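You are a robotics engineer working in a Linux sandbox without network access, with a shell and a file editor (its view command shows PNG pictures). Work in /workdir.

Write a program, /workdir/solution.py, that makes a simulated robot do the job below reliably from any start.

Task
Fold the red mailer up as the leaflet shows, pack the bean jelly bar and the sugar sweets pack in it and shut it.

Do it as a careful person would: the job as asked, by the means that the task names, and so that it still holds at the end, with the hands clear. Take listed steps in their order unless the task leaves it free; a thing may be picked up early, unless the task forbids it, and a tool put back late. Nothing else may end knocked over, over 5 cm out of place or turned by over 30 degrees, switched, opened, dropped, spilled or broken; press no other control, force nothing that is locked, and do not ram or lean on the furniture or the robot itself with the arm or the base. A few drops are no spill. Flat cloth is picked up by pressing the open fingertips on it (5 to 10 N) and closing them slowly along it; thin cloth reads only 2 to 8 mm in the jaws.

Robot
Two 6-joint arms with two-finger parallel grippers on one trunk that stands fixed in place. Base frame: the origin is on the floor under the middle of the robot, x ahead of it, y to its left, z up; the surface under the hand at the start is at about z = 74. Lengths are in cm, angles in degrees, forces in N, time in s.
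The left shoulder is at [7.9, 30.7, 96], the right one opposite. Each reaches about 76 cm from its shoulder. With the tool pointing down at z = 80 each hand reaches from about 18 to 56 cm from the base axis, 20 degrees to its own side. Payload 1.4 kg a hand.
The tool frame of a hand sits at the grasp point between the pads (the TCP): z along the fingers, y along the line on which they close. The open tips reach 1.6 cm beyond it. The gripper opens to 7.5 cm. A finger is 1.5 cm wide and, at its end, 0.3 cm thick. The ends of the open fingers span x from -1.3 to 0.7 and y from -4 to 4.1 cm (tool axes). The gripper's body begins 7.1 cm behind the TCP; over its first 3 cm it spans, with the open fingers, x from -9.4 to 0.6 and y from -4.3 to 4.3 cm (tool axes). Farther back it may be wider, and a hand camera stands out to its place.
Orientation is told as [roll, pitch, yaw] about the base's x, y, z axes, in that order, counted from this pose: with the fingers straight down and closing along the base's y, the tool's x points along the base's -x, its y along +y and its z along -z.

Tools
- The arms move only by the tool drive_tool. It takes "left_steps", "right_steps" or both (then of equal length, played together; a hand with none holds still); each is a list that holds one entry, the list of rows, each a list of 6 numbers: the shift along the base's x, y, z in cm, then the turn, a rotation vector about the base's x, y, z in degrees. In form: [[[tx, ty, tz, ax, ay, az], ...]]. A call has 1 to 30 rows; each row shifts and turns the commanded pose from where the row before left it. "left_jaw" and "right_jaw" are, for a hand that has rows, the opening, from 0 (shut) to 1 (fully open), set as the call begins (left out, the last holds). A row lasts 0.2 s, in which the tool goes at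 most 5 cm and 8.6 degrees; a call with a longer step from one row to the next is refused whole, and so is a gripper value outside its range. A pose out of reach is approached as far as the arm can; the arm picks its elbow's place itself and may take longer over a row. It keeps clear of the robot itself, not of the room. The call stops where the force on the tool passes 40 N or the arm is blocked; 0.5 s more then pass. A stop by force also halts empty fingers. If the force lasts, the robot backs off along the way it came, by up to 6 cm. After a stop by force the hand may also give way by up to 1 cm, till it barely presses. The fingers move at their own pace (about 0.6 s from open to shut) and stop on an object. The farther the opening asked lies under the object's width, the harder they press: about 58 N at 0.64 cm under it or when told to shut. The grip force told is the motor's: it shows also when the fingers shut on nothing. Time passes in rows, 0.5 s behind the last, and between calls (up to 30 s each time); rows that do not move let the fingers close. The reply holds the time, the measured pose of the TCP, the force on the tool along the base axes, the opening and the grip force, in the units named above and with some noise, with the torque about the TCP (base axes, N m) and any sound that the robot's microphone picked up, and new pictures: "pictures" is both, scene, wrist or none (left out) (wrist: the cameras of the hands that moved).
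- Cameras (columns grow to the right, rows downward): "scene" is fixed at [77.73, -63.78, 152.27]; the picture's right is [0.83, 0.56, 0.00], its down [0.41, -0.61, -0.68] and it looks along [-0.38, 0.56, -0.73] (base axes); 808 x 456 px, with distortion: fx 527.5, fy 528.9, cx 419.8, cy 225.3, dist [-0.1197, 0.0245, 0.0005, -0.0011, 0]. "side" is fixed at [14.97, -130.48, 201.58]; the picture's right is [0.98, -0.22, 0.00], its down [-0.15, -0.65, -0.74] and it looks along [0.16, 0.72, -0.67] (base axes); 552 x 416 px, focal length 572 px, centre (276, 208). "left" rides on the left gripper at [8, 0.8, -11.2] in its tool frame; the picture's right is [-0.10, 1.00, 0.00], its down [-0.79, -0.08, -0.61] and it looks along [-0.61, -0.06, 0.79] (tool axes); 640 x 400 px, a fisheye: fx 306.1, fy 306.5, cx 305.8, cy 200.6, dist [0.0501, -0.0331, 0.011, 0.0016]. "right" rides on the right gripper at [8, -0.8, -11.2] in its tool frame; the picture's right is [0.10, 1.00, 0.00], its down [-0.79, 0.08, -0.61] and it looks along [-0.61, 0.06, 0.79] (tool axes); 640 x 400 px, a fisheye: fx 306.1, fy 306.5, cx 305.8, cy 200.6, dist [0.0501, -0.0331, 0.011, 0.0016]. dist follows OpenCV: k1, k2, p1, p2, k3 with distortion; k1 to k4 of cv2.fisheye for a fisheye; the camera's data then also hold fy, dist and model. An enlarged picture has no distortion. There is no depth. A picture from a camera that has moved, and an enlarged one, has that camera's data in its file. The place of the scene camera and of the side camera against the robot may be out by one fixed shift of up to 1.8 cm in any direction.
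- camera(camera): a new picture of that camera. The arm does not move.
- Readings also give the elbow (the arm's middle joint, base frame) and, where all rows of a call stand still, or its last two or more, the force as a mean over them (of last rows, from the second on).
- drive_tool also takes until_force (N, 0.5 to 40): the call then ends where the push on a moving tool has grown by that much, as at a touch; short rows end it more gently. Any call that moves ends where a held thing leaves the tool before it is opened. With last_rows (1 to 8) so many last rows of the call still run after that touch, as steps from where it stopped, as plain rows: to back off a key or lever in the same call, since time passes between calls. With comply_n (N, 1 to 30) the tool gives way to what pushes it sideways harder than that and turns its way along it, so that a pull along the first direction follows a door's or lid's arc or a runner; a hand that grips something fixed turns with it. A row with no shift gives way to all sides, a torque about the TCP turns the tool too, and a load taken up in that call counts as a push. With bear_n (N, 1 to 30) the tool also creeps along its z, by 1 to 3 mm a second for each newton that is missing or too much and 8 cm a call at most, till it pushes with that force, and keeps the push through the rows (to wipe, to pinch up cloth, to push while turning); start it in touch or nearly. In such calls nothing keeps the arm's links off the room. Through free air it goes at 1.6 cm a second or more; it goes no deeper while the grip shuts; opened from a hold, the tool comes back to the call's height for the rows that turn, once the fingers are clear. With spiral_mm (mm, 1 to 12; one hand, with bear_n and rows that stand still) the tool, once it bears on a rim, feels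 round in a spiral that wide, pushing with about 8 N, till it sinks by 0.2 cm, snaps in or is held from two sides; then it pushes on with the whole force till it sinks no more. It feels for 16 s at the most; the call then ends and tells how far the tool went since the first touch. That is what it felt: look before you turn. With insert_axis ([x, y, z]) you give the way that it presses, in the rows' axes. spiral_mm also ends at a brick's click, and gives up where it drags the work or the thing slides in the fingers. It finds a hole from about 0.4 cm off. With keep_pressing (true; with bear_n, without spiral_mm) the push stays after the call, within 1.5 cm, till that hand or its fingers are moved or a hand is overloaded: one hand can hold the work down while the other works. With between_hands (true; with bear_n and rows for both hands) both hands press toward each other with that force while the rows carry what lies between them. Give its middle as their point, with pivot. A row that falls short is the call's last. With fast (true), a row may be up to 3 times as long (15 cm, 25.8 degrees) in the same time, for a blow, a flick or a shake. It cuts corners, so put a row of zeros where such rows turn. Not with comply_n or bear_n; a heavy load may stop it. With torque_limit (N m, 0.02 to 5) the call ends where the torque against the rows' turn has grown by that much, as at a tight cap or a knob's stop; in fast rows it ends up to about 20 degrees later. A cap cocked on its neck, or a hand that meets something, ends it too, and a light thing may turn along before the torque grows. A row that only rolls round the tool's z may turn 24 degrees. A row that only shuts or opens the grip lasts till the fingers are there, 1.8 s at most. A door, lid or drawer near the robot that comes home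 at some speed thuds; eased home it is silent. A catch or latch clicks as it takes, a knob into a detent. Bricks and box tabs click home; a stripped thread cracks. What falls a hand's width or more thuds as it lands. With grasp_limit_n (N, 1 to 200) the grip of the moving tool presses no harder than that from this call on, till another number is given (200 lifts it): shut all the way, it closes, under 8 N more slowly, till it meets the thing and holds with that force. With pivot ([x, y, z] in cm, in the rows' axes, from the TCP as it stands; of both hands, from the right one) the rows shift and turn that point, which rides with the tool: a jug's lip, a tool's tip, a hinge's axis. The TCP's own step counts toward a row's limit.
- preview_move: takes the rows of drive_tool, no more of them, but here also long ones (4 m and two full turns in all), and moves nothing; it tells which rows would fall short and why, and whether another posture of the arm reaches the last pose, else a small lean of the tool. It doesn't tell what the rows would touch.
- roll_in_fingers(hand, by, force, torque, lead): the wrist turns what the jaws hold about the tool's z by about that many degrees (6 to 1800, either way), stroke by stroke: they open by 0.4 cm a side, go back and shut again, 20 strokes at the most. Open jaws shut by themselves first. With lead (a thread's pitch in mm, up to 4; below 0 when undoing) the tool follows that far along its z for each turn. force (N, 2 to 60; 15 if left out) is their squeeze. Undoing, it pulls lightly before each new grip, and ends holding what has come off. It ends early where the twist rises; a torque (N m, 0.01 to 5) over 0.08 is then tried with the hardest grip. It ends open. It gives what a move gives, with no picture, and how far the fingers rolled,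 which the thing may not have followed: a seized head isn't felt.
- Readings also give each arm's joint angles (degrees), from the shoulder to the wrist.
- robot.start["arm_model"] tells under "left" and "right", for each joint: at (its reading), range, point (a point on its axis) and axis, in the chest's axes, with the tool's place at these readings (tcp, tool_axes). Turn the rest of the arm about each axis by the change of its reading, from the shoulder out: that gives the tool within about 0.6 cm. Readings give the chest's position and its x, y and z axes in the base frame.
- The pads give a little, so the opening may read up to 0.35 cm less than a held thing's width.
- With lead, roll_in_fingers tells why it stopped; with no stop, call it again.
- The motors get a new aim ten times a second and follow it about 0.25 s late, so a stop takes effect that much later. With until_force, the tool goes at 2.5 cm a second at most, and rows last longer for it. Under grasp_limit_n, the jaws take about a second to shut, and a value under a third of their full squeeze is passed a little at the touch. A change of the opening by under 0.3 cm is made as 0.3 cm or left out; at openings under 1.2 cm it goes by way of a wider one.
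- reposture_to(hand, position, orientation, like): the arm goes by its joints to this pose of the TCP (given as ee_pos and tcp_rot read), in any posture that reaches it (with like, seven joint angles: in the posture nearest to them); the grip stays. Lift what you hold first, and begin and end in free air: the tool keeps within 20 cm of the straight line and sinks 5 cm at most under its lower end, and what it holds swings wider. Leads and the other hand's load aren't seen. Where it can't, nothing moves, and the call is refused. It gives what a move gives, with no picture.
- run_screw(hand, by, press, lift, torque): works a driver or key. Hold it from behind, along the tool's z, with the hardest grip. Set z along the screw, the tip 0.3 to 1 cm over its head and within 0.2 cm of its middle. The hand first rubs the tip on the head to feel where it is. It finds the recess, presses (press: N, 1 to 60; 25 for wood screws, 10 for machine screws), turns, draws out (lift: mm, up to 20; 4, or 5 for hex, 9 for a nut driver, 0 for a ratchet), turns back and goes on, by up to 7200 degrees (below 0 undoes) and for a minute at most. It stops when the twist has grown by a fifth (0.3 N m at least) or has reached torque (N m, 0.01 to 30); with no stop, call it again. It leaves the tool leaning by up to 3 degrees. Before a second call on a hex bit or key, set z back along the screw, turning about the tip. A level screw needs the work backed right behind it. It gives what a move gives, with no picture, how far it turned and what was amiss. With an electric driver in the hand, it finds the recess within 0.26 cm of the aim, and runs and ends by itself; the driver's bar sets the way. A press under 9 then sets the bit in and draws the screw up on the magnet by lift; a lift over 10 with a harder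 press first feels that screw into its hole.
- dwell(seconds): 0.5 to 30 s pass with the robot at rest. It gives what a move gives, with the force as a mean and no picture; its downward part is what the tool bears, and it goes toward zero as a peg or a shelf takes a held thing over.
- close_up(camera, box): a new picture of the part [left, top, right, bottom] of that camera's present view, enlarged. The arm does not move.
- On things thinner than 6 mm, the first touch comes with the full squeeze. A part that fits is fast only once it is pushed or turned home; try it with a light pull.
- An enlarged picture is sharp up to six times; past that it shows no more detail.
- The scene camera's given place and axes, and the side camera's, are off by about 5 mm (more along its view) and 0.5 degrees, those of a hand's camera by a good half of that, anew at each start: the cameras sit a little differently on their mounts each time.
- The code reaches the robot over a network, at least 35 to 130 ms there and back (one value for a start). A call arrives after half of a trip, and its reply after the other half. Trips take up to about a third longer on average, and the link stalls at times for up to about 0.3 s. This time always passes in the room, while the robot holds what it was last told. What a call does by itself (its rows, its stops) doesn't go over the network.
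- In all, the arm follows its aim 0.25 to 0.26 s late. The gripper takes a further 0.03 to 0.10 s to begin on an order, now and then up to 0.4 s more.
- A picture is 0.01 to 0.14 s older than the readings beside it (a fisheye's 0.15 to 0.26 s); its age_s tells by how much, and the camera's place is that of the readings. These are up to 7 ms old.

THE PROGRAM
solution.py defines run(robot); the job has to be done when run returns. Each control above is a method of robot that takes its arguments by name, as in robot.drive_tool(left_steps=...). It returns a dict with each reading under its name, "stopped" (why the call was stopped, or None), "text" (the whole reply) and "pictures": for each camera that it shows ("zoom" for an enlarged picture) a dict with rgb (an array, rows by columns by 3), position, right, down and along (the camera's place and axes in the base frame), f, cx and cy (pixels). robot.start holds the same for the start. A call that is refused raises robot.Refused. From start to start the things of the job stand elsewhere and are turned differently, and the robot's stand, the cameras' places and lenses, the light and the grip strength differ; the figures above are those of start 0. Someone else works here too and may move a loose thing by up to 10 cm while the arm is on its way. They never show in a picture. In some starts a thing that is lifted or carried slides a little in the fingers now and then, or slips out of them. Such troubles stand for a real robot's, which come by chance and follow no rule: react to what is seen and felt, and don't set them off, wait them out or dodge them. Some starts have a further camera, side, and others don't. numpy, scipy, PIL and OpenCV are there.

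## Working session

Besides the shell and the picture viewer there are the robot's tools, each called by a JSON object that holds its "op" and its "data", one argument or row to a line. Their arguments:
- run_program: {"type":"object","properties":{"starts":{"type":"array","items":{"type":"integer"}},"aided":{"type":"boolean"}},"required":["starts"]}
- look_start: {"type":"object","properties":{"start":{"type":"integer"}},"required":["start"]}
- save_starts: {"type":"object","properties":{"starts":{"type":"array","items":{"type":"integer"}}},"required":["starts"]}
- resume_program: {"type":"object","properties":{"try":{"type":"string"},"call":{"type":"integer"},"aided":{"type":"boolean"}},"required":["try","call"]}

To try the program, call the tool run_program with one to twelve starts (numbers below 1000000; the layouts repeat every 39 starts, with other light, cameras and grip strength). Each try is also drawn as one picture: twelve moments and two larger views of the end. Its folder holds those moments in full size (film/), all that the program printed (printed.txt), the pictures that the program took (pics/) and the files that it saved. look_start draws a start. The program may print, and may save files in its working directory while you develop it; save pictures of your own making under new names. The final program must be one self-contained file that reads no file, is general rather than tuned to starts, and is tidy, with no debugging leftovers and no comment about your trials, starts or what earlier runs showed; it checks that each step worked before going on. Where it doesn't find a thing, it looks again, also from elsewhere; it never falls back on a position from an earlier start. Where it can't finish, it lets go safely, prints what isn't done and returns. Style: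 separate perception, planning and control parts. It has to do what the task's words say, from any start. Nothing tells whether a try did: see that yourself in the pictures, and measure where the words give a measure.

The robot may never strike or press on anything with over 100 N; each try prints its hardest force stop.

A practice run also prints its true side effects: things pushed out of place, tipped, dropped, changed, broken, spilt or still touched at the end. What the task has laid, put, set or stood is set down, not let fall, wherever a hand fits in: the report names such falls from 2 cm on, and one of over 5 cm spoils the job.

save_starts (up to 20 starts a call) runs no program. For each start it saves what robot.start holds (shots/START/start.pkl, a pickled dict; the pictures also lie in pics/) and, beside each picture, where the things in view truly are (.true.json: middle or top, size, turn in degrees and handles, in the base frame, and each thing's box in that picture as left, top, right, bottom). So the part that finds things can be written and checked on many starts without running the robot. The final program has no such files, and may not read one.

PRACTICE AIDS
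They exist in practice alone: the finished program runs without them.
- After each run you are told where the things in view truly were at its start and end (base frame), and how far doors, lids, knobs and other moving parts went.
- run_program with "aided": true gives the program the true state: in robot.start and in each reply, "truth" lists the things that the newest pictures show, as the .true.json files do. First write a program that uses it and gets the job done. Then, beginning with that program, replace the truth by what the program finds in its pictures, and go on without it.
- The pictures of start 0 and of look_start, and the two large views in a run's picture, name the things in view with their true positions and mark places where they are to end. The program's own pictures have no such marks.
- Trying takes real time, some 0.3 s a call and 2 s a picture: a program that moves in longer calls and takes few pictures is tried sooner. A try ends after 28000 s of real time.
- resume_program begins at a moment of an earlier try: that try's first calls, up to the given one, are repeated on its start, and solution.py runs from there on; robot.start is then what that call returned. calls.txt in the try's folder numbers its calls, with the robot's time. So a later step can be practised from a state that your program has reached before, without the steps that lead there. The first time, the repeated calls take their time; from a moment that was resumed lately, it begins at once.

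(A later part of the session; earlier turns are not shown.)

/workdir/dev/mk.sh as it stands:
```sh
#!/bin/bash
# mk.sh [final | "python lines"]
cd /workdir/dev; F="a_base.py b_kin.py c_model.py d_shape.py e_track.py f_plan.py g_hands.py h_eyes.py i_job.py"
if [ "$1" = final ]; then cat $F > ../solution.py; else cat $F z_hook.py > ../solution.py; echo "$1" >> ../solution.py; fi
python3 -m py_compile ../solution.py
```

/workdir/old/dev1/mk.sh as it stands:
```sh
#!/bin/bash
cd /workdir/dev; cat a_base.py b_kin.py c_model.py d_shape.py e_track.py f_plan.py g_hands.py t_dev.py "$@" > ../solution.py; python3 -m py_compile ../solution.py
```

```bash
cd /workdir/dev; cat a_base.py b_kin.py c_model.py d_shape.py
```

```text
import re
from contextlib import suppress

import numpy as np
import cv2
from scipy.spatial.transform import Rotation

# ----------------------------------------------------------------------------
# Geometry helpers
# ----------------------------------------------------------------------------
EX, EY, EZ = np.eye(3)
TOOL_DOWN = np.diag([-1.0, 1.0, -1.0])
SIDES = ("left", "right")


def vec(*values):
    return np.array(values, float)


def unit(v):
    v = np.asarray(v, float)
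    return v / max(np.linalg.norm(v), 1e-12)


def cosd(a):
    return np.cos(np.radians(a))


def sind(a):
    return np.sin(np.radians(a))


def wrap(a):
    return (a + 180.0) % 360.0 - 180.0


def heading(v):
    return float(np.degrees(np.arctan2(v[1], v[0])))


def rotvec(v):
    """Rotation matrix of a rotation vector in degrees."""
    return cv2.Rodrigues(np.radians(np.asarray(v, float)))[0]


def turn_of(R):
    """Rotation vector in degrees of a rotation matrix."""
    return Rotation.from_matrix(R).as_rotvec(degrees=True)


def frame(R=None, p=None):
    T = np.eye(4)
    if R is not None:
        T[:3, :3] = R
    if p is not None:
        T[:3, 3] = p
    return T


def inverse(T):
    return frame(T[:3, :3].T, -T[:3, :3].T @ T[:3, 3])


def apply(T, points):
    return np.asarray(points, float) @ T[:3, :3].T + T[:3, 3]


def turn_about(point, turn):
    """Rigid motion that turns about an axis through a point."""
    R = rotvec(turn)
    return frame(R, point - R @ point)


def flat_pose(x, y, z, yaw):
    return frame(rotvec(EZ * yaw), (x, y, z))


def tool_axes(along, across):
    """Tool orientation with the fingers along one direction and x as near as can be to another."""
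    z = unit(along)
    x = unit(across - z * np.dot(across, z))
    return np.column_stack([x, np.cross(z, x), z])


def blend(A, B, s):
    """The pose a share s of the way from A to B."""
    R = rotvec(turn_of(B[:3, :3] @ A[:3, :3].T) * s) @ A[:3, :3]
    return frame(R, A[:3, 3] + (B[:3, 3] - A[:3, 3]) * s)


def read_pose(reply, side):
    R = Rotation.from_euler("xyz", reply[side + "_tcp_rot"], degrees=True).as_matrix()
    return frame(R @ TOOL_DOWN, reply[side + "_ee_pos"])


# ----------------------------------------------------------------------------
# Cameras
# ----------------------------------------------------------------------------
class Picture:
    """A picture with its lens and its pose (columns: right, down, along)."""

    def __init__(self, data):
        self.rgb = np.ascontiguousarray(data["rgb"])
        self.height, self.width = self.rgb.shape[:2]
        R = np.column_stack([data["right"], data["down"], data["along"]])
        u, _, vt = np.linalg.svd(R)
        self.pose = frame(u @ vt, data["position"])
        self.focal = vec(data["f"], data.get("fy", data["f"]))
        self.centre = vec(data["cx"], data["cy"])
        self.model = data.get("model")
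        self.dist = np.asarray(data.get("dist", np.zeros(5)), float)

    def pixels(self, local):
        """Pixels of points given in the camera's own axes."""
        x, y, z = local[..., 0], local[..., 1], local[..., 2]
        k = self.dist
        if self.model == "fisheye":
            r = np.hypot(x, y) + 1e-9
            t = np.minimum(np.arctan2(r, z), 1.6)
            t2 = t * t
            s = t * (1 + t2 * (k[0] + t2 * (k[1] + t2 * (k[2] + t2 * k[3])))) / r
            a, b = x * s, y * s
        else:
            z = np.maximum(z, 1e-3)
            a, b = x / z, y / z
            r2 = np.minimum(a * a + b * b, 1.5)
            s = 1 + r2 * (k[0] + r2 * (k[1] + r2 * k[4]))
            a, b = (a * s + 2 * k[2] * a * b + k[3] * (r2 + 2 * a * a),
                    b * s + k[2] * (r2 + 2 * b * b) + 2 * k[3] * a * b)
        return np.stack([a, b], -1) * self.focal + self.centre

    def project(self, points, pose=None):
        return self.pixels(apply(inverse(self.pose if pose is None else pose), points))

    def rays(self, pixels):
        """Unit rays of pixels, in the camera's own axes."""
        q = (np.asarray(pixels, float).reshape(-1, 2) - self.centre) / self.focal
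        k = self.dist
        if self.model == "fisheye":
            r = np.linalg.norm(q, axis=1) + 1e-9
            t = r.copy()
            for _ in range(8):
                t2 = t * t
                t = r / (1 + t2 * (k[0] + t2 * (k[1] + t2 * (k[2] + t2 * k[3]))))
            return np.column_stack([q * (np.sin(t) / r)[:, None], np.cos(t)])
        flat = cv2.undistortPoints(q.reshape(-1, 1, 2), np.eye(3), k).reshape(-1, 2)
        d = np.column_stack([flat, np.ones(len(flat))])
        return d / np.linalg.norm(d, axis=1)[:, None]

    def on_level(self, pixels, z):
        """Where the rays of pixels meet the level plane at height z."""
        d = self.rays(pixels) @ self.pose[:3, :3].T
        eye = self.pose[:3, 3]
        return eye + d * ((z - eye[2]) / np.minimum(d[:, 2], -1e-3))[:, None]


# ----------------------------------------------------------------------------
# The arms: kinematics and shape
# ----------------------------------------------------------------------------
MIRROR = {"left": 1.0, "right": -1.0}
ARM_ROOT = {"left": vec(6.0, 30.0, 96.0), "right": vec(6.0, -30.0, 96.0)}
SHOULDER_OUT, UPPER_ARM, FOREARM, FOREARM_BEND = 2.0, 26.4, 25.22, 13.76
WRIST_LINK, HAND_LENGTH, HAND_CRANK = 7.4, 16.63, 4.4
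JOINT_RANGE = np.array([[-148, 173], [-88, 118], [2, 175], [-88, 88], [2, 178], [-118, 118]], float)


def read_joints(reply, side):
    return np.delete(np.array(reply[side + "_joint angles"], float), 2)


def forward(side, q):
    """Tool pose and the points shoulder, elbow, end of forearm and wrist for six joint angles."""
    s = MIRROR[side]
    out = vec(cosd(q[0]), -s * sind(q[0]), 0.0)
    across = np.cross(EZ, out)

    def leaning(angle):
        return sind(angle) * out + cosd(angle) * EZ

    shoulder = ARM_ROOT[side] + SHOULDER_OUT * out
    elbow = shoulder + UPPER_ARM * leaning(q[1])
    knuckle = elbow + FOREARM * leaning(q[1] + q[2] - FOREARM_BEND)
    pitch = q[1] + q[2] + q[3]
    wrist = knuckle + WRIST_LINK * leaning(pitch)
    z = cosd(q[4] - 90) * leaning(pitch) + s * sind(q[4] - 90) * across
    x = rotvec(-s * q[5] * z) @ leaning(pitch + 90)
    tool = frame(np.column_stack([x, np.cross(z, x), z]), wrist + HAND_LENGTH * z + HAND_CRANK * x)
    return tool, np.array([shoulder, elbow, knuckle, wrist])


def backward(side, tool):
    """Joint angles for a tool pose, and how many degrees they stay inside their ranges (below 0: out of reach)."""
    s = MIRROR[side]
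    x, z = tool[:3, 0], tool[:3, 2]
    w = tool[:3, 3] - HAND_LENGTH * z - HAND_CRANK * x - ARM_ROOT[side]
    azimuth = np.arctan2(w[1], w[0])
    out = vec(np.cos(azimuth), np.sin(azimuth), 0.0)
    across = vec(-out[1], out[0], 0.0)
    pitch = np.arctan2(z @ out, z[2]) % (2 * np.pi)
    swing = np.degrees(np.arcsin(np.clip(s * (z @ across), -1, 1)))
    r = np.hypot(w[0], w[1]) - SHOULDER_OUT - WRIST_LINK * np.sin(pitch)
    h = w[2] - WRIST_LINK * np.cos(pitch)
    span = np.hypot(r, h)
    c = (span ** 2 - UPPER_ARM ** 2 - FOREARM ** 2) / (2 * UPPER_ARM * FOREARM)
    bend = np.arccos(np.clip(c, -1, 1))
    lean = np.arctan2(r, h) - np.arctan2(FOREARM * np.sin(bend), UPPER_ARM + FOREARM * np.cos(bend))
    back = np.cos(pitch) * out - np.sin(pitch) * EZ
    roll = np.degrees(np.arctan2(-s * (x @ np.cross(z, back)), x @ back))
    q2, q3 = np.degrees(lean), np.degrees(bend) + FOREARM_BEND
    q = vec(-s * np.degrees(azimuth), q2, q3, np.degrees(pitch) - q2 - q3, 90 + swing, roll)
    slack = min(np.min(q - JOINT_RANGE[:, 0]), np.min(JOINT_RANGE[:, 1] - q),
                5.0 * (UPPER_ARM + FOREARM - 0.3 - span))
    return q, float(slack)


def jacobian(side, q):
    """Shift (cm) and turn (radians) of the tool for each radian of each joint."""
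    tool = forward(side, q)[0]
    columns = []
    for step in np.eye(6) * 0.01:
        moved = forward(side, q + step)[0]
        spin = moved[:3, :3] @ tool[:3, :3].T
        columns.append(np.r_[moved[:3, 3] - tool[:3, 3], spin[2, 1], spin[0, 2], spin[1, 0]])
    return np.array(columns).T / np.radians(0.01)


JOINT_STIFFNESS = vec(80.0, 80.0, 80.0, 10.0, 10.0, 10.0)
TIP = vec(0.0, 0.0, 1.6)


def joint_lead(side, q, force, point=TIP, moment=(0.0, 0.0, 0.0)):
    """Degrees by which the aim of the soft joints must lead for a point of the tool to give a force and a moment."""
    arm = forward(side, q)[0][:3, :3] @ point
    torque = jacobian(side, q).T @ np.r_[force, np.cross(arm, force) + moment] / 100.0
    return np.degrees(torque / JOINT_STIFFNESS)


# ----------------------------------------------------------------------------
# The mailer. Its frame lies on the table: origin under the middle of the floor
# panel, x to its right, y to its back (the lid). Outlines are those of the flat
# blank. The floor and the back wall both turn up from the crease between them.
# ----------------------------------------------------------------------------
TABLE, CARD = 74.0, 0.25
HALF_WIDTH, HALF_DEPTH, WALL = 10.83, 6.65, 6.31
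EAR_X, RIM_X, INNER_X, INNER_END = 10.5, 17.13, 17.81, 24.0
LID_Y, TUCK_Y, TUCK_END, WING_X = 12.96, 25.9, 31.7, 9.7


class Panel:
    def __init__(self, name, parent, point, axis, outline):
        self.name, self.parent = name, parent
        self.point = vec(point[0], point[1], CARD / 2)
        self.axis = vec(axis[0], axis[1], 0.0)
        outline = np.array(outline, float)
        following = np.roll(outline, -1, 0)
        if np.sum(outline[:, 0] * following[:, 1] - outline[:, 1] * following[:, 0]) < 0:
            outline = outline[::-1]
        self.outline = outline


def build_panels():
    def both(half):
        return half + [(-x, y) for x, y in half[::-1]]

    front = [(EAR_X, -HALF_DEPTH), (EAR_X, -LID_Y), (1.05, -LID_Y), (0.95, -12.4), (0.5, -11.98)]
    tuck = [(9.2, TUCK_Y), (9.2, 29.8), (9.0, 30.55), (8.5, 31.15), (7.85, 31.55), (7.1, TUCK_END)]
    panels = [
        Panel("floor", None, (0, HALF_DEPTH), (-1, 0), both([(HALF_WIDTH, -HALF_DEPTH), (HALF_WIDTH, HALF_DEPTH)])),
        Panel("front", "floor", (0, -HALF_DEPTH), (-1, 0), both(front)),
        Panel("back", None, (0, HALF_DEPTH), (1, 0), both([(EAR_X, HALF_DEPTH), (EAR_X, LID_Y)])),
        Panel("lid", "back", (0, LID_Y), (1, 0), both([(WING_X, LID_Y), (WING_X, TUCK_Y)])),
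        Panel("tuck", "lid", (0, TUCK_Y), (1, 0), both(tuck)),
    ]
    ear = [(EAR_X, 6.95), (16.3, 6.95), (16.65, 7.4), (16.65, 11.15), (14.2, 12.5), (EAR_X, 12.75)]
    wing = [(WING_X, 13.15), (11.3, 13.8), (12.45, 14.75), (13.45, 15.95), (14.6, 17.85), (15.05, 18.9),
            (15.05, 23.45), (WING_X, 25.35)]

    def strip(x0, y0, x1, y1):
        return [(x0, -y0), (x1, -y1), (x1, y1), (x0, y0)]

    for s, tag in ((1, "R"), (-1, "L")):
        for name, parent, hinge, outline in (
                ("front_ear", "front", EAR_X, [(x, -y) for x, y in ear]),
                ("back_ear", "back", EAR_X, ear),
                ("outer", "floor", HALF_WIDTH, strip(HALF_WIDTH, 6.75, RIM_X, 6.75)),
                ("rim", "outer" + tag, RIM_X, strip(RIM_X, 6.35, INNER_X, 6.33)),
                ("inner", "rim" + tag, INNER_X, strip(INNER_X, 6.33, INNER_END, 6.05)),
                ("wing", "lid", WING_X, wing)):
            panels.append(Panel(name + tag, parent, (s * hinge, 0), (0, -s), [(s * x, y) for x, y in outline]))
    return {panel.name: panel for panel in panels}


PANELS = build_panels()
NAMES = list(PANELS)
OUTLINE = np.vstack([np.column_stack([p.outline, np.zeros(len(p.outline))]) for p in PANELS.values()])


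def panel_frames(pose, angles):
    """For each panel, the motion that takes its points of the flat blank to where they are now."""
    frames = {}
    for name, panel in PANELS.items():
        frames[name] = frames.get(panel.parent, pose) @ turn_about(panel.point, panel.axis * angles.get(name, 0.0))
    return frames


def on_table(x, y, facing):
    """The mailer's pose at a place, with its lid towards a heading."""
    return flat_pose(x, y, TABLE, facing - 90.0)


def nudged(pose, x, y, yaw):
    return frame(rotvec(EZ * yaw) @ pose[:3, :3], pose[:3, 3] + (x, y, 0.0))


# ----------------------------------------------------------------------------
# The things to pack. A frame lies under the middle of each, x along it. Their
# prints are sketched as patches (x0, y0, x1, y1) and discs (x, y, radius).
# ----------------------------------------------------------------------------
class Item:
    def __init__(self, name, size, sketch):
        self.name, self.size, self.sketch = name, vec(*size), sketch

    def outline(self, pose):
        return apply(pose, [(x, y, 0.0) * self.size / 2 for x in (-1.0, -0.5, 0.0, 0.5, 1.0) for y in (-1.0, 1.0)])


BAR = Item("bean jelly bar", (14.0, 4.5, 1.9), [
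    ((-7.0, -2.25, 7.0, 1.55), (112, 78, 138)), ((-7.0, 1.55, 7.0, 2.25), (218, 214, 221)),
    ((-5.4, -0.7, 1.2, 1.5), (172, 150, 184)), ((-6.3, -1.85, 2.1, -1.1), (148, 120, 166)),
    ((4.65, -0.3, 1.6), (190, 172, 196)), ((4.65, -0.3, 1.15), (76, 33, 35))])
PACK = Item("sugar sweets pack", (11.0, 5.2, 1.8), [
    ((-5.5, -2.6, 5.5, 1.85), (228, 218, 198)), ((-5.5, 1.85, 5.5, 2.6), (225, 225, 222)),
    ((-1.65, -0.75, 4.75, 1.35), (140, 126, 106)), ((-1.65, -1.9, 4.85, -1.3), (190, 176, 152)),
    ((-3.7, -0.3, 1.1), (221, 145, 161))])


# ----------------------------------------------------------------------------
# Shapes for keeping clear: the arms as balls (x, y, z, radius), the card as flat panels
# ----------------------------------------------------------------------------
FINGER_BALLS = np.array([
    [0.0, 0.15, 1.1, 0.55], [-0.1, 0.25, 0.0, 0.65], [-1.3, 0.25, -0.2, 0.6], [-0.1, 0.45, -1.5, 0.7],
    [-1.4, 0.45, -1.6, 0.7], [-2.7, 0.45, -1.7, 0.7], [-0.3, 0.7, -3.2, 0.9], [-2.2, 0.7, -3.3, 0.9],
    [-4.0, 0.7, -3.4, 0.9], [-0.6, 1.1, -5.2, 1.2], [-3.0, 1.1, -5.2, 1.2], [-5.5, 1.1, -5.2, 1.2],
    [-8.2, 1.1, -6.2, 1.2]])
BODY_BALLS = np.array(
    [[x, y, -8.0, 1.5] for x in (-0.8, -3.2, -5.6, -8.0) for y in (-2.9, 0.0, 2.9)]
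    + [[-4.4, 0.0, z, 3.1] for z in (-11.0, -14.0, -17.0, -19.0)]
    + [[x, 0.0, -12.0, 1.4] for x in (0.0, 2.0, 4.0, 6.0)] + [[8.6, 0.0, -12.0, 2.4]])
FINGERS = slice(0, 2 * len(FINGER_BALLS))
HAND = slice(0, 2 * len(FINGER_BALLS) + len(BODY_BALLS))
BEAM = vec(-8.0, -43.5, 80.0), vec(15.0, 43.5, 86.0)
MAST = np.array([[0.0, 0.0, z, 3.5] for z in range(87, 135, 3)])


def robot_balls(side, tool, gap):
    """The balls of a hand and its arm: fingers, gripper, wrist, forearm, upper arm."""
    fingers = np.vstack([(FINGER_BALLS + [0, gap / 2, 0, 0]) * [1, s, 1, 1] for s in (1, -1)])
    hand = np.vstack([fingers, BODY_BALLS])
    hand[:, :3] = apply(tool, hand[:, :3])
    shoulder, elbow, knuckle, wrist = forward(side, backward(side, tool)[0])[1]
    motor = unit(np.cross(np.cross(EZ, wrist - ARM_ROOT[side]), knuckle - wrist))
    arm = [[*(wrist + motor * d), 3.4] for d in (3.0, 6.0)] + [[*(knuckle + motor * 4.0), 4.0]]
    for a, b, count, radius in ((wrist, knuckle, 2, 3.6), (knuckle, elbow, 7, 4.2), (elbow, shoulder, 6, 4.8)):
        arm += [[*(a + (b - a) * k / count), radius] for k in range(count)]
    return np.vstack([hand, arm])


def ball_gap(a, b):
    d = np.linalg.norm(a[:, None, :3] - b[None, :, :3], axis=2)
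    return float(np.min(d - a[:, None, 3] - b[None, :, 3]))


def box_gap(balls, low, high):
    outside = np.maximum(np.maximum(low - balls[:, :3], balls[:, :3] - high), 0.0)
    return float(np.min(np.linalg.norm(outside, axis=1) - balls[:, 3]))


def trunk_gap(balls):
    """Room between a hand with its wrist and the robot's own beam and mast."""
    near = balls[:HAND.stop + 6]
    return min(box_gap(near, *BEAM) - 1.0, ball_gap(near, MAST))


def panel_borders(outline):
    """Half planes (nx, ny, offset) that bound a panel."""
    hull = cv2.convexHull(outline.astype(np.float32)).reshape(-1, 2).astype(float)
    along = np.roll(hull, -1, 0) - hull
    normals = np.column_stack([along[:, 1], -along[:, 0]]) / np.linalg.norm(along, axis=1)[:, None]
    normals *= np.sign(np.sum(normals * (hull - hull.mean(0)), axis=1))[:, None]
    return np.column_stack([normals, np.sum(normals * hull, axis=1)])


BORDERS = {name: panel_borders(panel.outline) for name, panel in PANELS.items()}


def beyond_panel(name, flat):
    """How far points of the blank's plane lie outside a panel (below 0: inside)."""
    border = BORDERS[name]
    return np.max(flat[..., :2] @ border[:, :2].T - border[:, 2], axis=-1)


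def card_gap(balls, frames, names):
    least = np.inf
    for name in names:
        local = apply(inverse(frames[name]), balls[:, :3])
        d = np.hypot(np.maximum(beyond_panel(name, local), 0.0), local[:, 2] - CARD / 2)
        least = min(least, float(np.min(d - balls[:, 3])) - CARD / 2)
    return least


def cast_on_card(eye, rays, frames):
    """For each ray the number of the first panel that it meets (-1: none) and the distance."""
    first, reach = np.full(len(rays), -1), np.full(len(rays), np.inf)
    for k, name in enumerate(PANELS):
        back = inverse(frames[name])
        origin, local = apply(back, eye), rays @ back[:3, :3].T
        t = (CARD / 2 - origin[2]) / np.where(np.abs(local[:, 2]) < 1e-6, 1e-6, local[:, 2])
        hit = (t > 0) & (t < reach) & (beyond_panel(name, origin + local * t[:, None]) < 0)
        first[hit], reach[hit] = k, t[hit]
    return first, reach


def hidden_by_robot(eye, rays, reach, balls, margin):
    """Which rays pass through an arm, the mast or the beam before they have gone their reach."""
    balls = np.vstack([balls, MAST])
    towards = balls[:, :3] - eye
    t = rays @ towards.T
    miss = np.sum(towards ** 2, axis=1) - t ** 2
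    hidden = np.any((miss < (balls[:, 3] + margin) ** 2) & (t > 0) & (t < reach[:, None] + balls[:, 3]), axis=1)
    steps = np.where(np.abs(rays) < 1e-9, 1e-9, rays)
    a, b = (BEAM[0] - margin - eye) / steps, (BEAM[1] + margin - eye) / steps
    enter, leave = np.minimum(a, b).max(1), np.maximum(a, b).min(1)
    return hidden | ((enter < leave) & (enter > 0) & (enter < reach))
```

```bash
cd /workdir/dev; cat e_track.py; cat lib.py; cat ../tmp/dry.py
```

```text
# ----------------------------------------------------------------------------
# Perception: one estimate holds the errors of the arms and cameras and the
# state of the mailer, and is fitted to the card's edges in the pictures
# ----------------------------------------------------------------------------
ARM_DOUBT = np.r_[[4.0] * 6, [0.5] * 3, [0.4] * 2, [0.3] * 3, [0.25] * 3]
FIXED_DOUBT = np.r_[[0.5] * 3, [1.0] * 3]
TUNE_AT = {"left": slice(0, 17), "right": slice(17, 34), "scene": slice(34, 40), "side": slice(40, 46)}
TUNES = 46
STATES = TUNES + 3 + len(NAMES)
SHAKE = np.r_[[0.2] * 3, [0.1] * 3]
GRAIN = np.r_[0.4, 0.4, 1.5, [4.0] * len(NAMES)]


def lineage(name):
    return lineage(PANELS[name].parent) + [name] if name else []


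def edge_marks(spacing):
    """Points along the cut edges and creases: panel number, place, outward normal."""
    marks = []
    for k, panel in enumerate(PANELS.values()):
        for a, b in zip(panel.outline, np.roll(panel.outline, -1, 0)):
            count = max(1, int(round(np.linalg.norm(b - a) / spacing)))
            t = unit(b - a)
            marks += [[k, *(a + (b - a) * (i + 0.5) / count), t[1], -t[0]] for i in range(count)]
    marks = np.array(marks)
    level = np.zeros((len(marks), 1))
    return marks[:, 0].astype(int), np.hstack([marks[:, 1:3], level + CARD / 2]), np.hstack([marks[:, 3:], level])


def outline_rings(spacing):
    """Panel numbers and places of points that run round each panel."""
    rings = [[k, *point, CARD / 2] for k, panel in enumerate(PANELS.values())
             for a, b in zip(panel.outline, np.roll(panel.outline, -1, 0))
             for point in np.linspace(a, b, 1 + int(np.linalg.norm(b - a) / spacing), endpoint=False)]
    return np.array(rings)[:, 0].astype(int), np.array(rings)[:, 1:]


MARK_PANEL, MARK_POINT, MARK_NORMAL = edge_marks(0.6)
RING_PANEL, RING_POINT = outline_rings(3.0)
RING_ENDS = np.flatnonzero(np.diff(RING_PANEL)) + 1
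CARRIED_BY = np.array([[hinge in lineage(name) for hinge in NAMES] for name in NAMES])


def placed(frames, panels, points):
    """Points of the flat blank where they are now, and the axes of their panels."""
    stack = np.array([frames[name] for name in NAMES])[panels]
    return np.einsum("nij,nj->ni", stack[:, :3, :3], points) + stack[:, :3, 3], stack[:, :3, :3]


def sample(image, pixels):
    """Values of an image at a two-dimensional array of pixels."""
    pixels = pixels.astype(np.float32)
    return cv2.remap(image, pixels[..., 0], pixels[..., 1], cv2.INTER_LINEAR, borderMode=cv2.BORDER_REPLICATE)


class View(Picture):
    """A picture with the readings of its moment and the measures that edges are found in."""

    def __init__(self, camera, data, reply):
        super().__init__(data)
        self.camera = camera
        self.joints = {side: read_joints(reply, side) for side in SIDES}
        self.gaps = {side: reply[side + "_finger_gap"] for side in SIDES}
        if camera in SIDES:
            self.mount = inverse(read_pose(reply, camera)) @ self.pose
        smooth = cv2.GaussianBlur(self.rgb.astype(np.float32), (0, 0), 0.7)
        red, rest = smooth[..., 0], smooth[..., 1:].max(2)
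        self.redness = (red - rest) / (red + rest + 12.0)
        self.shade = np.log(smooth[..., 1] + 8.0)


class Estimate:
    """The mailer's state is a shift and a turn on the table and the angle of each panel."""

    def __init__(self):
        self.tune = np.zeros(TUNES)
        self.pose = on_table(38.0, 0.0, 0.0)
        self.angles = dict.fromkeys(NAMES, 0.0)
        self.filled = False
        self.cov = np.diag(np.r_[ARM_DOUBT, ARM_DOUBT, FIXED_DOUBT, FIXED_DOUBT, 0.1 * GRAIN] ** 2)

    # -- the arms and cameras as they truly stand
    def footing(self, side, tune):
        t = tune[TUNE_AT[side]]
        return frame(None, t[6:9]) @ turn_about(vec(35.0, 0.0, TABLE), vec(t[9], t[10], 0.0))

    def tool(self, side, joints, tune=None):
        tune = self.tune if tune is None else tune
        return self.footing(side, tune) @ forward(side, joints + tune[TUNE_AT[side]][:6])[0]

    def joints_for(self, side, tool):
        """The joint readings at which the tool truly has this pose, and their slack."""
        q, slack = backward(side, inverse(self.footing(side, self.tune)) @ tool)
        q = q - self.tune[TUNE_AT[side]][:6]
        return q, min(slack, backward(side, forward(side, q)[0])[1], q[2] - FOREARM_BEND - 10.0)

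    def eye(self, view, tune=None):
        tune = self.tune if tune is None else tune
        t = tune[TUNE_AT[view.camera]][-6:]
        given = view.mount if view.camera in SIDES else view.pose
        pose = frame(rotvec(t[:3]) @ given[:3, :3], given[:3, 3] + t[3:])
        return self.tool(view.camera, view.joints[view.camera], tune) @ pose if view.camera in SIDES else pose

    def screening_balls(self, view):
        """What may hide the card: the arms, and the things in the tray."""
        balls = [[*apply(self.pose, (x, y, 0.8)), 2.0] for x in np.arange(-6.0, 6.1, 2.0)
                 for y in np.arange(-4.0, 5.0, 2.9) if self.filled]
        for side in SIDES:
            own = robot_balls(side, self.tool(side, view.joints[side]), view.gaps[side])
            balls.append(own[:HAND.stop - 5] if side == view.camera else own)
        return np.vstack(balls)

    def eye_twists(self, view):
        """Turn (radians) and shift of a camera for a unit of each of its errors."""
        back = inverse(self.eye(view))
        twists = np.zeros((6, TUNES))
        for k in range(TUNES)[TUNE_AT[view.camera]]:
            D = (self.eye(view, self.tune + 0.01 * np.eye(TUNES)[k]) @ back - np.eye(4)) / 0.01
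            twists[:, k] = D[2, 1], D[0, 2], D[1, 0], *D[:3, 3]
        return twists

    # -- the mailer
    def frames(self, **changes):
        return panel_frames(self.pose, {**self.angles, **changes})

    def moved(self, step):
        """Pose and angles after a step of the mailer's state."""
        return nudged(self.pose, *step[:3]), {name: self.angles[name] + d for name, d in zip(NAMES, step[3:])}

    def loosen(self, doubts):
        """Admit that the mailer's state may have changed by so much since it was last seen."""
        self.cov[TUNES:, TUNES:] += np.diag(doubts ** 2)

    def forget(self, index, doubt):
        self.cov[TUNES + index, :] = self.cov[:, TUNES + index] = 0.0
        self.cov[TUNES + index, TUNES + index] = doubt ** 2

    def expect(self, doubt, **angles):
        """Take some panels to stand at new angles, give or take a doubt."""
        for name, angle in angles.items():
            self.angles[name] = angle
            self.forget(3 + NAMES.index(name), doubt)

    def expect_at(self, pose, shift, yaw):
        self.pose = pose
        for index, doubt in enumerate((shift, shift, yaw)):
            self.forget(index, doubt)

    def doubts(self):
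        return np.sqrt(np.diag(self.cov)[TUNES:])

    def fit(self, views, step, rounds=7):
        """Fit the state to the card's edges, from a step that is about right; returns the share of edges matched."""
        size = STATES + 6 * len(views)
        prior = np.diag(np.r_[np.zeros(STATES), np.tile(SHAKE, len(views)) ** -2.0])
        prior[:STATES, :STATES] = np.linalg.inv(self.cov)
        spread = np.linalg.inv(prior + np.diag(np.r_[np.zeros(TUNES), GRAIN ** -2.0, np.zeros(size - STATES)]))
        twists = [self.eye_twists(view) for view in views]
        screens = [self.screening_balls(view) for view in views]
        x = np.r_[np.zeros(TUNES), step, np.zeros(size - STATES)]
        for turn in range(rounds):
            frames = panel_frames(*self.moved(x[TUNES:STATES]))
            rows, offsets, widths = [], [], []
            for k, view in enumerate(views):
                own = slice(STATES + 6 * k, STATES + 6 * k + 6)
                eye = self.eye(view, self.tune + x[:TUNES])
                eye = frame(rotvec(x[own][:3]) @ eye[:3, :3], eye[:3, 3] + x[own][3:])
                edges = Edges(view, eye, frames, screens[k])
                J = np.zeros((len(edges.points), size))
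                J[:, :TUNES] = -edges.wrench @ twists[k]
                J[:, TUNES:STATES] = edges.mailer_slopes(self.pose[:3, 3] + (*x[TUNES:TUNES + 2], 0.0), frames)
                J[:, own] = -edges.slopes_about(eye[:3, 3])
                doubt = np.sqrt(np.sum((J @ spread) * J, axis=1))
                width = np.clip(2.5 * doubt, 3.0, 70.0) * 0.55 ** turn + 2.5
                rows.append(J), widths.append(width), offsets.append(edges.search(width))
            J, offset, width = (np.concatenate(part) for part in (rows, offsets, widths))
            found = np.isfinite(offset)
            offset = np.nan_to_num(offset)
            step = np.zeros(size)
            for _ in range(6):
                weight = found / (1 + ((offset - J @ step) / (0.3 * width)) ** 2) ** 2 / (0.4 * width) ** 2
                information = prior + J.T @ (J * weight[:, None])
                step = np.linalg.solve(information, J.T @ (weight * offset) - prior @ x)
            x += step
        self.pose, self.angles = self.moved(x[TUNES:STATES])
        self.tune = self.tune + x[:TUNES]
        self.cov = np.linalg.inv(information)[:STATES, :STATES]
        return float(np.sum(found & (np.abs(offset - J @ step) < 1.5)) / max(len(found), 30))


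class Edges:
    """The card's edges that a camera should see, for one state of the mailer."""

    def __init__(self, view, eye, frames, screens):
        self.view = view
        middle, axes = placed(frames, MARK_PANEL, MARK_POINT)
        outward = np.einsum("nij,nj->ni", axes, MARK_NORMAL)
        face, origin = axes[:, :, 2], eye[:3, 3]
        reach = np.linalg.norm(middle - origin, axis=1)
        rays = (middle - origin) / reach[:, None]
        across = np.cross(rays, np.cross(outward, face))
        across /= np.linalg.norm(across, axis=1)[:, None] + 1e-9
        across *= np.sign(np.sum(across * outward, axis=1))[:, None]
        points = middle + face * (CARD / 2 * np.sign(np.sum(across * face, axis=1)))[:, None]
        pixels = view.project(points, eye)
        keep = ((pixels > 5).all(1) & (pixels < [view.width - 6, view.height - 6]).all(1)
                & (rays @ eye[:3, 2] > 0.3))
        keep[keep] = ~hidden_by_robot(origin, rays[keep], reach[keep], screens, 0.3)
        index = np.flatnonzero(keep)
        probe = np.maximum(4.0 * reach[index] / view.focal[0], 0.45)[:, None] * across[index]
        inner = middle[index] - 0.1 * outward[index] - origin
        outer = points[index] + probe - origin
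        both = np.vstack([inner, outer])
        first, _ = cast_on_card(origin, both / np.linalg.norm(both, axis=1)[:, None], frames)
        seen = first[:len(index)] == MARK_PANEL[index]
        index = index[seen & (first[len(index):] < 0)]
        self.panel, self.points, self.pixels = MARK_PANEL[index], points[index], pixels[index]
        slope = np.stack([view.project(self.points + 0.01 * axis, eye) - self.pixels for axis in np.eye(3)], 2) / 0.01
        along = np.einsum("nij,nj->ni", slope, np.cross(outward, face)[index])
        normal = np.column_stack([along[:, 1], -along[:, 0]]) / (np.linalg.norm(along, axis=1)[:, None] + 1e-9)
        self.normal = normal * np.sign(np.einsum("ni,nij,nj->n", normal, slope, across[index]))[:, None]
        push = np.einsum("ni,nij->nj", self.normal, slope)
        self.wrench = np.hstack([np.cross(self.points, push), push])

    def slopes_about(self, centre):
        """Pixels that each edge moves for a degree about each axis through a point, and for a cm along it."""
        push = self.wrench[:, 3:]
        return np.hstack([np.radians(np.cross(self.points - centre, push)), push])

    def mailer_slopes(self, origin, frames):
        columns = [self.slopes_about(origin)[:, [3, 4, 2]]]
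        for k, (name, panel) in enumerate(PANELS.items()):
            axis, point = frames[name][:3, :3] @ panel.axis, apply(frames[name], panel.point)
            turn = np.radians(self.wrench @ np.r_[axis, np.cross(point, axis)])
            columns.append((turn * CARRIED_BY[self.panel, k])[:, None])
        return np.hstack(columns)

    def search(self, width):
        """How far along its normal each edge lies in the picture (nan: not found)."""
        if not len(width):
            return np.zeros(0)
        half = np.ceil(width.max()) + 3.0
        s = np.arange(-half, half + 0.1, 0.5)
        lines = self.pixels[:, None] + s[None, :, None] * self.normal[:, None]
        red, shade = sample(self.view.redness, lines), sample(self.view.shade, lines)
        inside, outside = red[:, :-12], red[:, 12:]
        likely = (inside > 0.25) & (inside - outside > 0.17) & (shade[:, 12:] - shade[:, :-12] > 0.1)
        steep = shade[:, 7:-5] - shade[:, 5:-7] + red[:, 5:-7] - red[:, 7:-5]
        s = s[6:-6]
        score = steep * likely * np.exp(-0.5 * (s / width[:, None]) ** 2) * (np.abs(s) <= width[:, None])
        best = np.clip(score.argmax(1), 1, len(s) - 2)
        rows = np.arange(len(best))
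        a, b, c = (steep[rows, best + k] for k in (-1, 0, 1))
        fine = np.clip(0.25 * (a - c) / np.minimum(a - 2 * b + c, -1e-6), -0.25, 0.25)
        return np.where(score.max(1) > 0.03, s[best] + fine, np.nan)


class Silhouettes:
    """The red of some views, coarsely, to try states of the mailer against: +1 red, -1 not red, 0 hidden."""
    SHRINK = 4

    def __init__(self, estimate, views):
        self.estimate, self.views = estimate, views
        self.eyes = [estimate.eye(view) for view in views]
        self.signs = [self.sign_map(view, eye) for view, eye in zip(views, self.eyes)]

    def sign_map(self, view, eye):
        size = view.width // self.SHRINK, view.height // self.SHRINK
        cropped = view.redness[:size[1] * self.SHRINK, :size[0] * self.SHRINK]
        red = cv2.resize(np.clip((cropped - 0.27) / 0.06, -1.0, 1.0), size, interpolation=cv2.INTER_AREA)
        grid = np.stack(np.meshgrid(np.arange(size[0]), np.arange(size[1])), -1)
        rays = view.rays((grid + 0.5) * self.SHRINK - 0.5) @ eye[:3, :3].T
        screens = self.estimate.screening_balls(view)
        hidden = hidden_by_robot(eye[:3, 3], rays, np.full(len(rays), 300.0), screens, 0.3).reshape(red.shape)
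        return np.where(hidden, np.maximum(red, 0.0), red)

    def covered(self, points):
        """The signs of each view that an outline covers."""
        for view, eye, signs in zip(self.views, self.eyes, self.signs):
            pixels = (view.project(points, eye) + 0.5) / self.SHRINK - 0.5
            mask = np.zeros(signs.shape, np.uint8)
            for ring in np.split(np.round(np.clip(pixels, -1e3, 1e3) * 16).astype(np.int32), RING_ENDS):
                cv2.fillPoly(mask, [ring], 1, shift=4)
            yield signs[mask > 0]

    def outline(self, step):
        return placed(panel_frames(*self.estimate.moved(step)), RING_PANEL, RING_POINT)[0]

    def score(self, points):
        return float(sum(signs.sum() for signs in self.covered(points)))

    def misfit(self):
        """The share of the estimated outline that shows no card."""
        signs = np.concatenate(list(self.covered(self.outline(0.0 * GRAIN))))
        return float((np.sum(signs < -0.5) + 50.0) / (np.sum(np.abs(signs) > 0.5) + 50.0))

    def climb(self, step, doubts):
        """The best step of the mailer's state near a given one, changing one value at a time; and its score."""
        home, best = step, self.score(self.outline(step))
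        free = np.flatnonzero(doubts > 0.7 * GRAIN)
        for spans in (np.linspace(-2.5, 2.5, 11), (-1.0, -0.5, -0.2, 0.2, 0.5, 1.0), (-0.3, -0.1, 0.1, 0.3)):
            for k in free:
                for trial in step + np.outer(spans, np.eye(len(step))[k] * doubts[k]):
                    score = self.score(self.outline(trial)) - 8.0 * np.sum(((trial - home) / doubts) ** 2)
                    if score > best:
                        step, best = trial, score
        return step, best

    def search(self, reach, turn):
        """The best place of the mailer on a grid about where it is thought to be."""
        pose = self.estimate.pose
        shape = apply(inverse(pose), self.outline(0.0 * GRAIN))
        places = [(x, y, yaw) for x in np.arange(-reach[0], reach[0] + 0.1, 4.0)
                  for y in np.arange(-reach[1], reach[1] + 0.1, 4.0) for yaw in np.arange(-turn, turn + 0.1, 15.0)]
        best = max(places, key=lambda place: self.score(apply(nudged(pose, *place), shape)))
        return np.r_[best, np.zeros(len(NAMES))]


# ----------------------------------------------------------------------------
# Perception of the things to pack: their sketches are matched in a view from above
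# ----------------------------------------------------------------------------
TABLE_GREY = 190.0


def colour_measures(rgb):
    """Brightness and two colour contrasts, in which light and colour cast are mere offsets."""
    red, green, blue = np.log(rgb.astype(np.float32) + 12.0).transpose(2, 0, 1)
    return np.dstack([green, 2.0 * (red - green), 2.0 * (blue - green)])


def sketch_of(item, yaw, cell):
    """An item's print, turned, as a template with no mean, and the part of the template that counts."""
    half = int(np.ceil((np.hypot(*item.size[:2]) / 2 + 0.8) / cell))
    ticks = (np.arange(3 * (2 * half + 1)) - 3 * half - 1) * cell / 3
    x, y = (np.stack(np.meshgrid(ticks, ticks), -1) @ rotvec(EZ * yaw)[:2, :2]).transpose(2, 0, 1)
    rgb = np.full((*x.shape, 3), TABLE_GREY, np.float32)
    for shape, colour in item.sketch:
        if len(shape) == 3:
            rgb[np.hypot(x - shape[0], y - shape[1]) < shape[2]] = colour
        else:
            rgb[(x > shape[0]) & (y > shape[1]) & (x < shape[2]) & (y < shape[3])] = colour
    counts = ((np.abs(x) < item.size[0] / 2 + 0.3) & (np.abs(y) < item.size[1] / 2 + 0.1))[1::3, 1::3]
    template = colour_measures(cv2.GaussianBlur(rgb, (0, 0), 0.3 * 3 / cell)[1::3, 1::3])
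    template = (template - template[counts].mean(0)) * counts[..., None]
    return template / np.linalg.norm(template), counts.astype(np.float32)


def match_sketch(item, top, yaws, cell):
    """The best (likeness, column, row, yaw) of an item's print in a view from above."""
    found = []
    for yaw in yaws:
        template, counts = sketch_of(item, yaw, cell)
        sums, squares = cv2.filter2D(top, -1, counts), cv2.filter2D(np.sum(top ** 2, axis=2), -1, counts)
        spread = squares - np.sum(sums ** 2, axis=2) / counts.sum()
        overlap = sum(cv2.filter2D(top[..., k], -1, template[..., k]) for k in range(3))
        likeness = overlap / np.sqrt(np.maximum(spread, 0.0) + 0.003 * counts.sum())
        row, column = np.unravel_index(likeness.argmax(), likeness.shape)
        found.append((float(likeness[row, column]), column, row, yaw))
    return max(found)


def find_item(item, estimate, view, centre, reach):
    """How like the item the best place within reach of a centre is, and the item's pose there."""
    eye, yaws = estimate.eye(view), np.arange(0.0, 360.0, 10.0)
    for cell in (0.4, 0.1):
        fine = cell / 2
        ticks = np.arange(-reach - 8.0, reach + 8.0, fine)
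        grid = np.stack(np.meshgrid(centre[0] + ticks, centre[1] + ticks, [TABLE + item.size[2]]), -1)[:, :, 0]
        pixels = view.project(grid, eye)
        rgb = sample(view.rgb, pixels).astype(np.float32)
        rgb[((pixels < 0) | (pixels > [view.width - 1, view.height - 1])).any(2)] = TABLE_GREY
        top = colour_measures(cv2.GaussianBlur(rgb, (0, 0), 0.3 / fine)[::2, ::2])
        likeness, column, row, yaw = match_sketch(item, top, yaws, cell)
        centre, reach, yaws = grid[2 * row, 2 * column], 1.0, yaw + np.arange(-7.5, 7.6, 1.5)
    return likeness, flat_pose(centre[0], centre[1], TABLE, yaw)
import glob,json,pickle,sys,time,os
from PIL import Image
for _f in 'a_base b_kin c_model d_shape e_track f_plan g_hands h_eyes'.split(): exec(compile(open(f'/workdir/dev/{_f}.py').read(),_f,'exec'))
np.set_printoptions(suppress=True,linewidth=200,precision=2)
def truth_of(s):
    T={}
    for f in glob.glob(f'/workdir/shots/{s}/pics/*.true.json'):
        for t in json.load(open(f))['things']: T[t['name']]=t
    return T
def rundir(n):
    a,b=str(n).split('.');return f'/workdir/runs/{int(a):03d}_start{b}'
def load(n,name):
    S=pickle.load(open(f'{rundir(n)}/{name}.pkl','rb'))
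    if 'views' in S: S['views']=[View(c,{**d,'rgb':cv2.imdecode(d['rgb'],1)},r) for c,d,r in S['views']]
    return S
def est_of(snap):
    e=Estimate();e.__dict__.update({k:(dict(v) if k=='angles' else v if k=='filled' else v.copy()) for k,v in snap.items()});return e
def draw(view,est,scale=1.0,wire=True):
    im=cv2.resize(view.rgb,None,fx=scale,fy=scale,interpolation=cv2.INTER_CUBIC);eye=est.eye(view);F=est.frames()
    px=lambda u:tuple(int(v) for v in np.clip(np.round(((u+.5)*scale-.5)*16),-1e6,1e6))
    if wire:
        pts=placed(F,MARK_PANEL,MARK_POINT)[0];ok=(pts-eye[:3,3])@eye[:3,2]>1
        for u in view.project(pts[ok],eye): cv2.circle(im,px(u),8,(255,255,0),-1,cv2.LINE_AA,4)
    e=Edges(view,eye,F,est.screening_balls(view));o=e.search(np.full(len(e.points),3.0))
    for u,d in zip(e.pixels,o): cv2.circle(im,px(u),20,(0,255,0) if abs(d)<1.5 else (0,120,255),-1,cv2.LINE_AA,4)
    return im
def sheet(ims,cols,w=None,name='/workdir/tmp/a.png'):
    w=w or ims[0].shape[1]; ims=[cv2.resize(i,(w,int(i.shape[0]*w/i.shape[1])),interpolation=cv2.INTER_AREA) for i in ims];h=max(i.shape[0] for i in ims)
    M=np.zeros((h*((len(ims)+cols-1)//cols),w*cols,3),np.uint8)
    for k,i in enumerate(ims): M[(k//cols)*h:(k//cols)*h+i.shape[0],(k%cols)*w:(k%cols+1)*w]=i
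    Image.fromarray(M).save(name)
# dry run against a fake robot that follows its commands, with eyes that believe what is expected
import sys,os,pickle,glob,json,time
os.chdir('/workdir/tmp')
F="a_base.py b_kin.py c_model.py d_shape.py e_track.py f_plan.py g_hands.py h_eyes.py i_job.py".split()
for f in F: exec(compile(open('/workdir/dev/'+f).read(),f,'exec'))
LIMIT=1.2
class Fake:
    class Refused(Exception): pass
    def __init__(s,n):
        s.start=pickle.load(open(f'/workdir/shots/{n}/start.pkl','rb'));T={};s.n=0
        for f in glob.glob(f'/workdir/shots/{n}/pics/*.true.json'):
            for t in json.load(open(f))['things']: T[t['name']]=t
        s.T=T;s.P={x:read_pose(s.start,x) for x in SIDES};s.g={x:7.5 for x in SIDES};s.rows=0;s.out={};s.log=[]
        s.items={i:flat_pose(*T[i.name]['centre'][:2],TABLE,T[i.name]['yaw']) for i in (BAR,PACK)};s.held={}
    def reply(s,**k):
        r=dict(stopped=None,text='',t=0,**k);s.n+=1
        for x in SIDES:
            T=forward(x,JOB.hands.rest[x])[0]
            r[x+'_ee_pos']=T[:3,3];r[x+'_tcp_rot']=Rotation.from_matrix(T[:3,:3]@TOOL_DOWN.T).as_euler('xyz',degrees=True)
            r[x+'_joint angles']=np.insert(JOB.hands.rest[x],2,0);r[x+'_finger_gap']=s.g[x]
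        return r
    def drive_tool(s,**k):
        H=JOB.hands;est=H.estimate;bad={}
        f=sys._getframe(1);w=[];loc={}
        while f and f.f_code.co_name!='<module>':
            if f.f_code.co_filename=='i_job.py' and f.f_code.co_name not in('<lambda>','persist','run'): w.append((f.f_code.co_name,f.f_lineno));loc[f.f_code.co_name]=f.f_locals
            f=f.f_back
        names=[a for a,_ in w]
        n=max(len(k.get(x+'_steps',[[]])[0]) for x in SIDES);s.rows+=n
        for x in SIDES:
            if x+'_jaw' in k:
                s.g[x]=7.5*k[x+'_jaw']
                if s.g[x]==0 and 'grasp_limit_n' in k:
                    if names[0]=='take': it=loc['take']['item'];s.g[x]=it.size[1];s.held[x]=(it,inverse(s.P[x])@s.items[it])
                    else: s.g[x]={'grip_card':.25,'clamp_ears':.4}.get(names[0],.9)
                elif x in s.held: it,rel=s.held.pop(x);M=s.P[x]@rel;s.items[it]=flat_pose(M[0,3],M[1,3],TABLE,heading(M[:3,0]))
        F=est.frames();free=not any(np.any(H.lead[x]) for x in SIDES if x+'_steps' in k)
        for i in range(n):
            B={}
            for x in SIDES:
                if x+'_steps' in k:
                    row=k[x+'_steps'][0][i]
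                    assert np.linalg.norm(row[:3])<5 and np.linalg.norm(row[3:])<8.6,(row,w)
                    s.P[x]=frame(rotvec(row[3:])@s.P[x][:3,:3],s.P[x][:3,3]+row[:3])
                B[x]=robot_balls(x,s.P[x] if x+'_steps' in k else H.aim(x),s.g[x])
                if x+'_steps' in k:
                    m={'slack':backward(x,s.P[x])[1]/4,'trunk':trunk_gap(B[x])}
                    if free:
                        m['card']=card_gap(B[x][FINGERS.stop:],F,PANELS)+.5;b=B[x][FINGERS.stop:];m['table']=np.min(b[:,2]-b[:,3])-TABLE+.5
                    if names[0]=='travel': m['fcard']=card_gap(B[x],F,PANELS)+.7
                    for it,M in s.items.items():
                        if not {'take','set_aside','lay_in'}&set(names): o=it.outline(M);m['item']=min(m.get('item',9),box_gap(B[x],o.min(0),o.max(0)+2*EZ)+.5)
                    for a,v in m.items(): bad[x[0]+a]=min(v,bad.get(x[0]+a,9))
            bad['hands']=min(bad.get('hands',9),ball_gap(B['left'],B['right'])/2)
        if names[0]=='take' and 'rake_route' in open('/workdir/dev/i_job.py').read().split('\n')[w[0][1]-1]:
            L=loc['take'];M=s.items[L['item']];a=M[:3,1];s.items[L['item']]=frame(None,a*np.sign(a@(ARM_ROOT[L['side']]-M[:3,3]))*(8.7 if n>=5 else 0))@M;s.log.append('rake')
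        for a,v in bad.items():
            if v<LIMIT: key=('<'.join(f'{a}:{b}' for a,b in w[:3]),a);s.out[key]=min(round(float(v),1),s.out.get(key,9))
        r=s.reply()
        if names[0]=='seat_tabs' and 'grasp_limit_n' in k: r['text']='click'
        return r
    def dwell(s,**k): return s.reply()
def _look(self,*sides,**rival): FK.pics+=len(sides)+len(self.fixed);FK.looks+=1
def _search(self,*a,**k): m=FK.T['red mailer'];self.estimate.pose=flat_pose(*m['centre'][:2],TABLE,m['yaw'])
def _find(self,item,*a,**k): FK.pics+=1;self.places[item]=FK.items[item];return FK.items[item]
Eyes.look,Eyes.search,Eyes.find,Eyes.tune=_look,_search,_find,lambda *a:None
_J=Job.__init__
def _init(self,robot):
    global JOB;JOB=self;_J(self,robot)
Job.__init__=_init
class Enough(BaseException): pass
_p=Crew.persist
def _persist(self,what,act,done,*a,**k):
    if UNTIL and what.startswith(UNTIL): raise Enough
    def logged(c):
        if c or what.startswith(('set','turn')): FK.log.append(f'{what[:12]}#{c}')
        act(c)
    return _p(self,what,logged,done,*a,**k)
Crew.persist=_persist
_m=Mishap.__init__
def _hm(self,*a): _m(self,*a);FK.log.append('MISHAP '+a[0])
Mishap.__init__=_hm
UNTIL=sys.argv[2] if len(sys.argv)>2 else None
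for n in eval(sys.argv[1]):
    FK=Fake(n);FK.pics=FK.looks=0;t=time.time()
    try: run(FK)
    except Enough: pass
    print(n,'calls',FK.n,'rows',FK.rows,'looks',FK.looks,'pics',FK.pics,f'{time.time()-t:.0f}s',*FK.log)
    for (w,a),v in FK.out.items(): print('    ',w,a,v)
```

```bash
cd /workdir; timeout 550 python3 tmp/dry.py '[13]' 2>&1 | tail -50
```

```text
The mailer is folded, packed and shut.
13 calls 423 rows 3168 looks 59 pics 203 14s set the suga#0 turn the bla#0 turn the bla#1 turn the bla#2 turn the bla#3 turn the bla#4
     drag:257<line_up:268<raise_floor:279 ltrunk 0.8
     leave:72<release:84<raise_floor:300 lcard -1.1
     leave:72<release:84<raise_floor:300 ltable -1.3
     leave:78<release:84<raise_floor:300 lcard 0.7
     leave:72<release:84<free_hands:88 rcard -1.6
     leave:72<release:84<free_hands:88 lcard -1.4
     double_side:457<fold_side:499<lock_side:507 rcard -1.1
     seat_tabs:475<fold_side:500<lock_side:507 rcard -1.1
     lift_side:411<fold_side:489<lock_side:507 lcard 0.8
     double_side:457<fold_side:499<lock_side:507 lcard -1.1
     seat_tabs:475<fold_side:500<lock_side:507 lcard -1.1
     lay_in:536<pack:548 rcard 0.7
     lay_in:537<pack:548 rcard 0.7
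     lay_in:540<pack:548 rcard 0.6
     come_to:64<back_up:616<crease_tuck:631 litem -0.2
     back_up:618<crease_tuck:631<shut:671 litem -0.4
     tuck_in:664<shut:672 rcard -1.3
     leave:72<release:84<free_hands:88 ltable 0.9
     leave:72<release:84<free_hands:88 litem -0.4
     leave:78<release:84<free_hands:88 litem -0.1
```

```bash
cd /workdir; mkdir -p bak/083; cp dev/*.py bak/083/; dev/mk.sh "OPT['peek']=('hold_walls_upright','roll_side','double_side','seat_tabs')"
```

```text
(no output)
```

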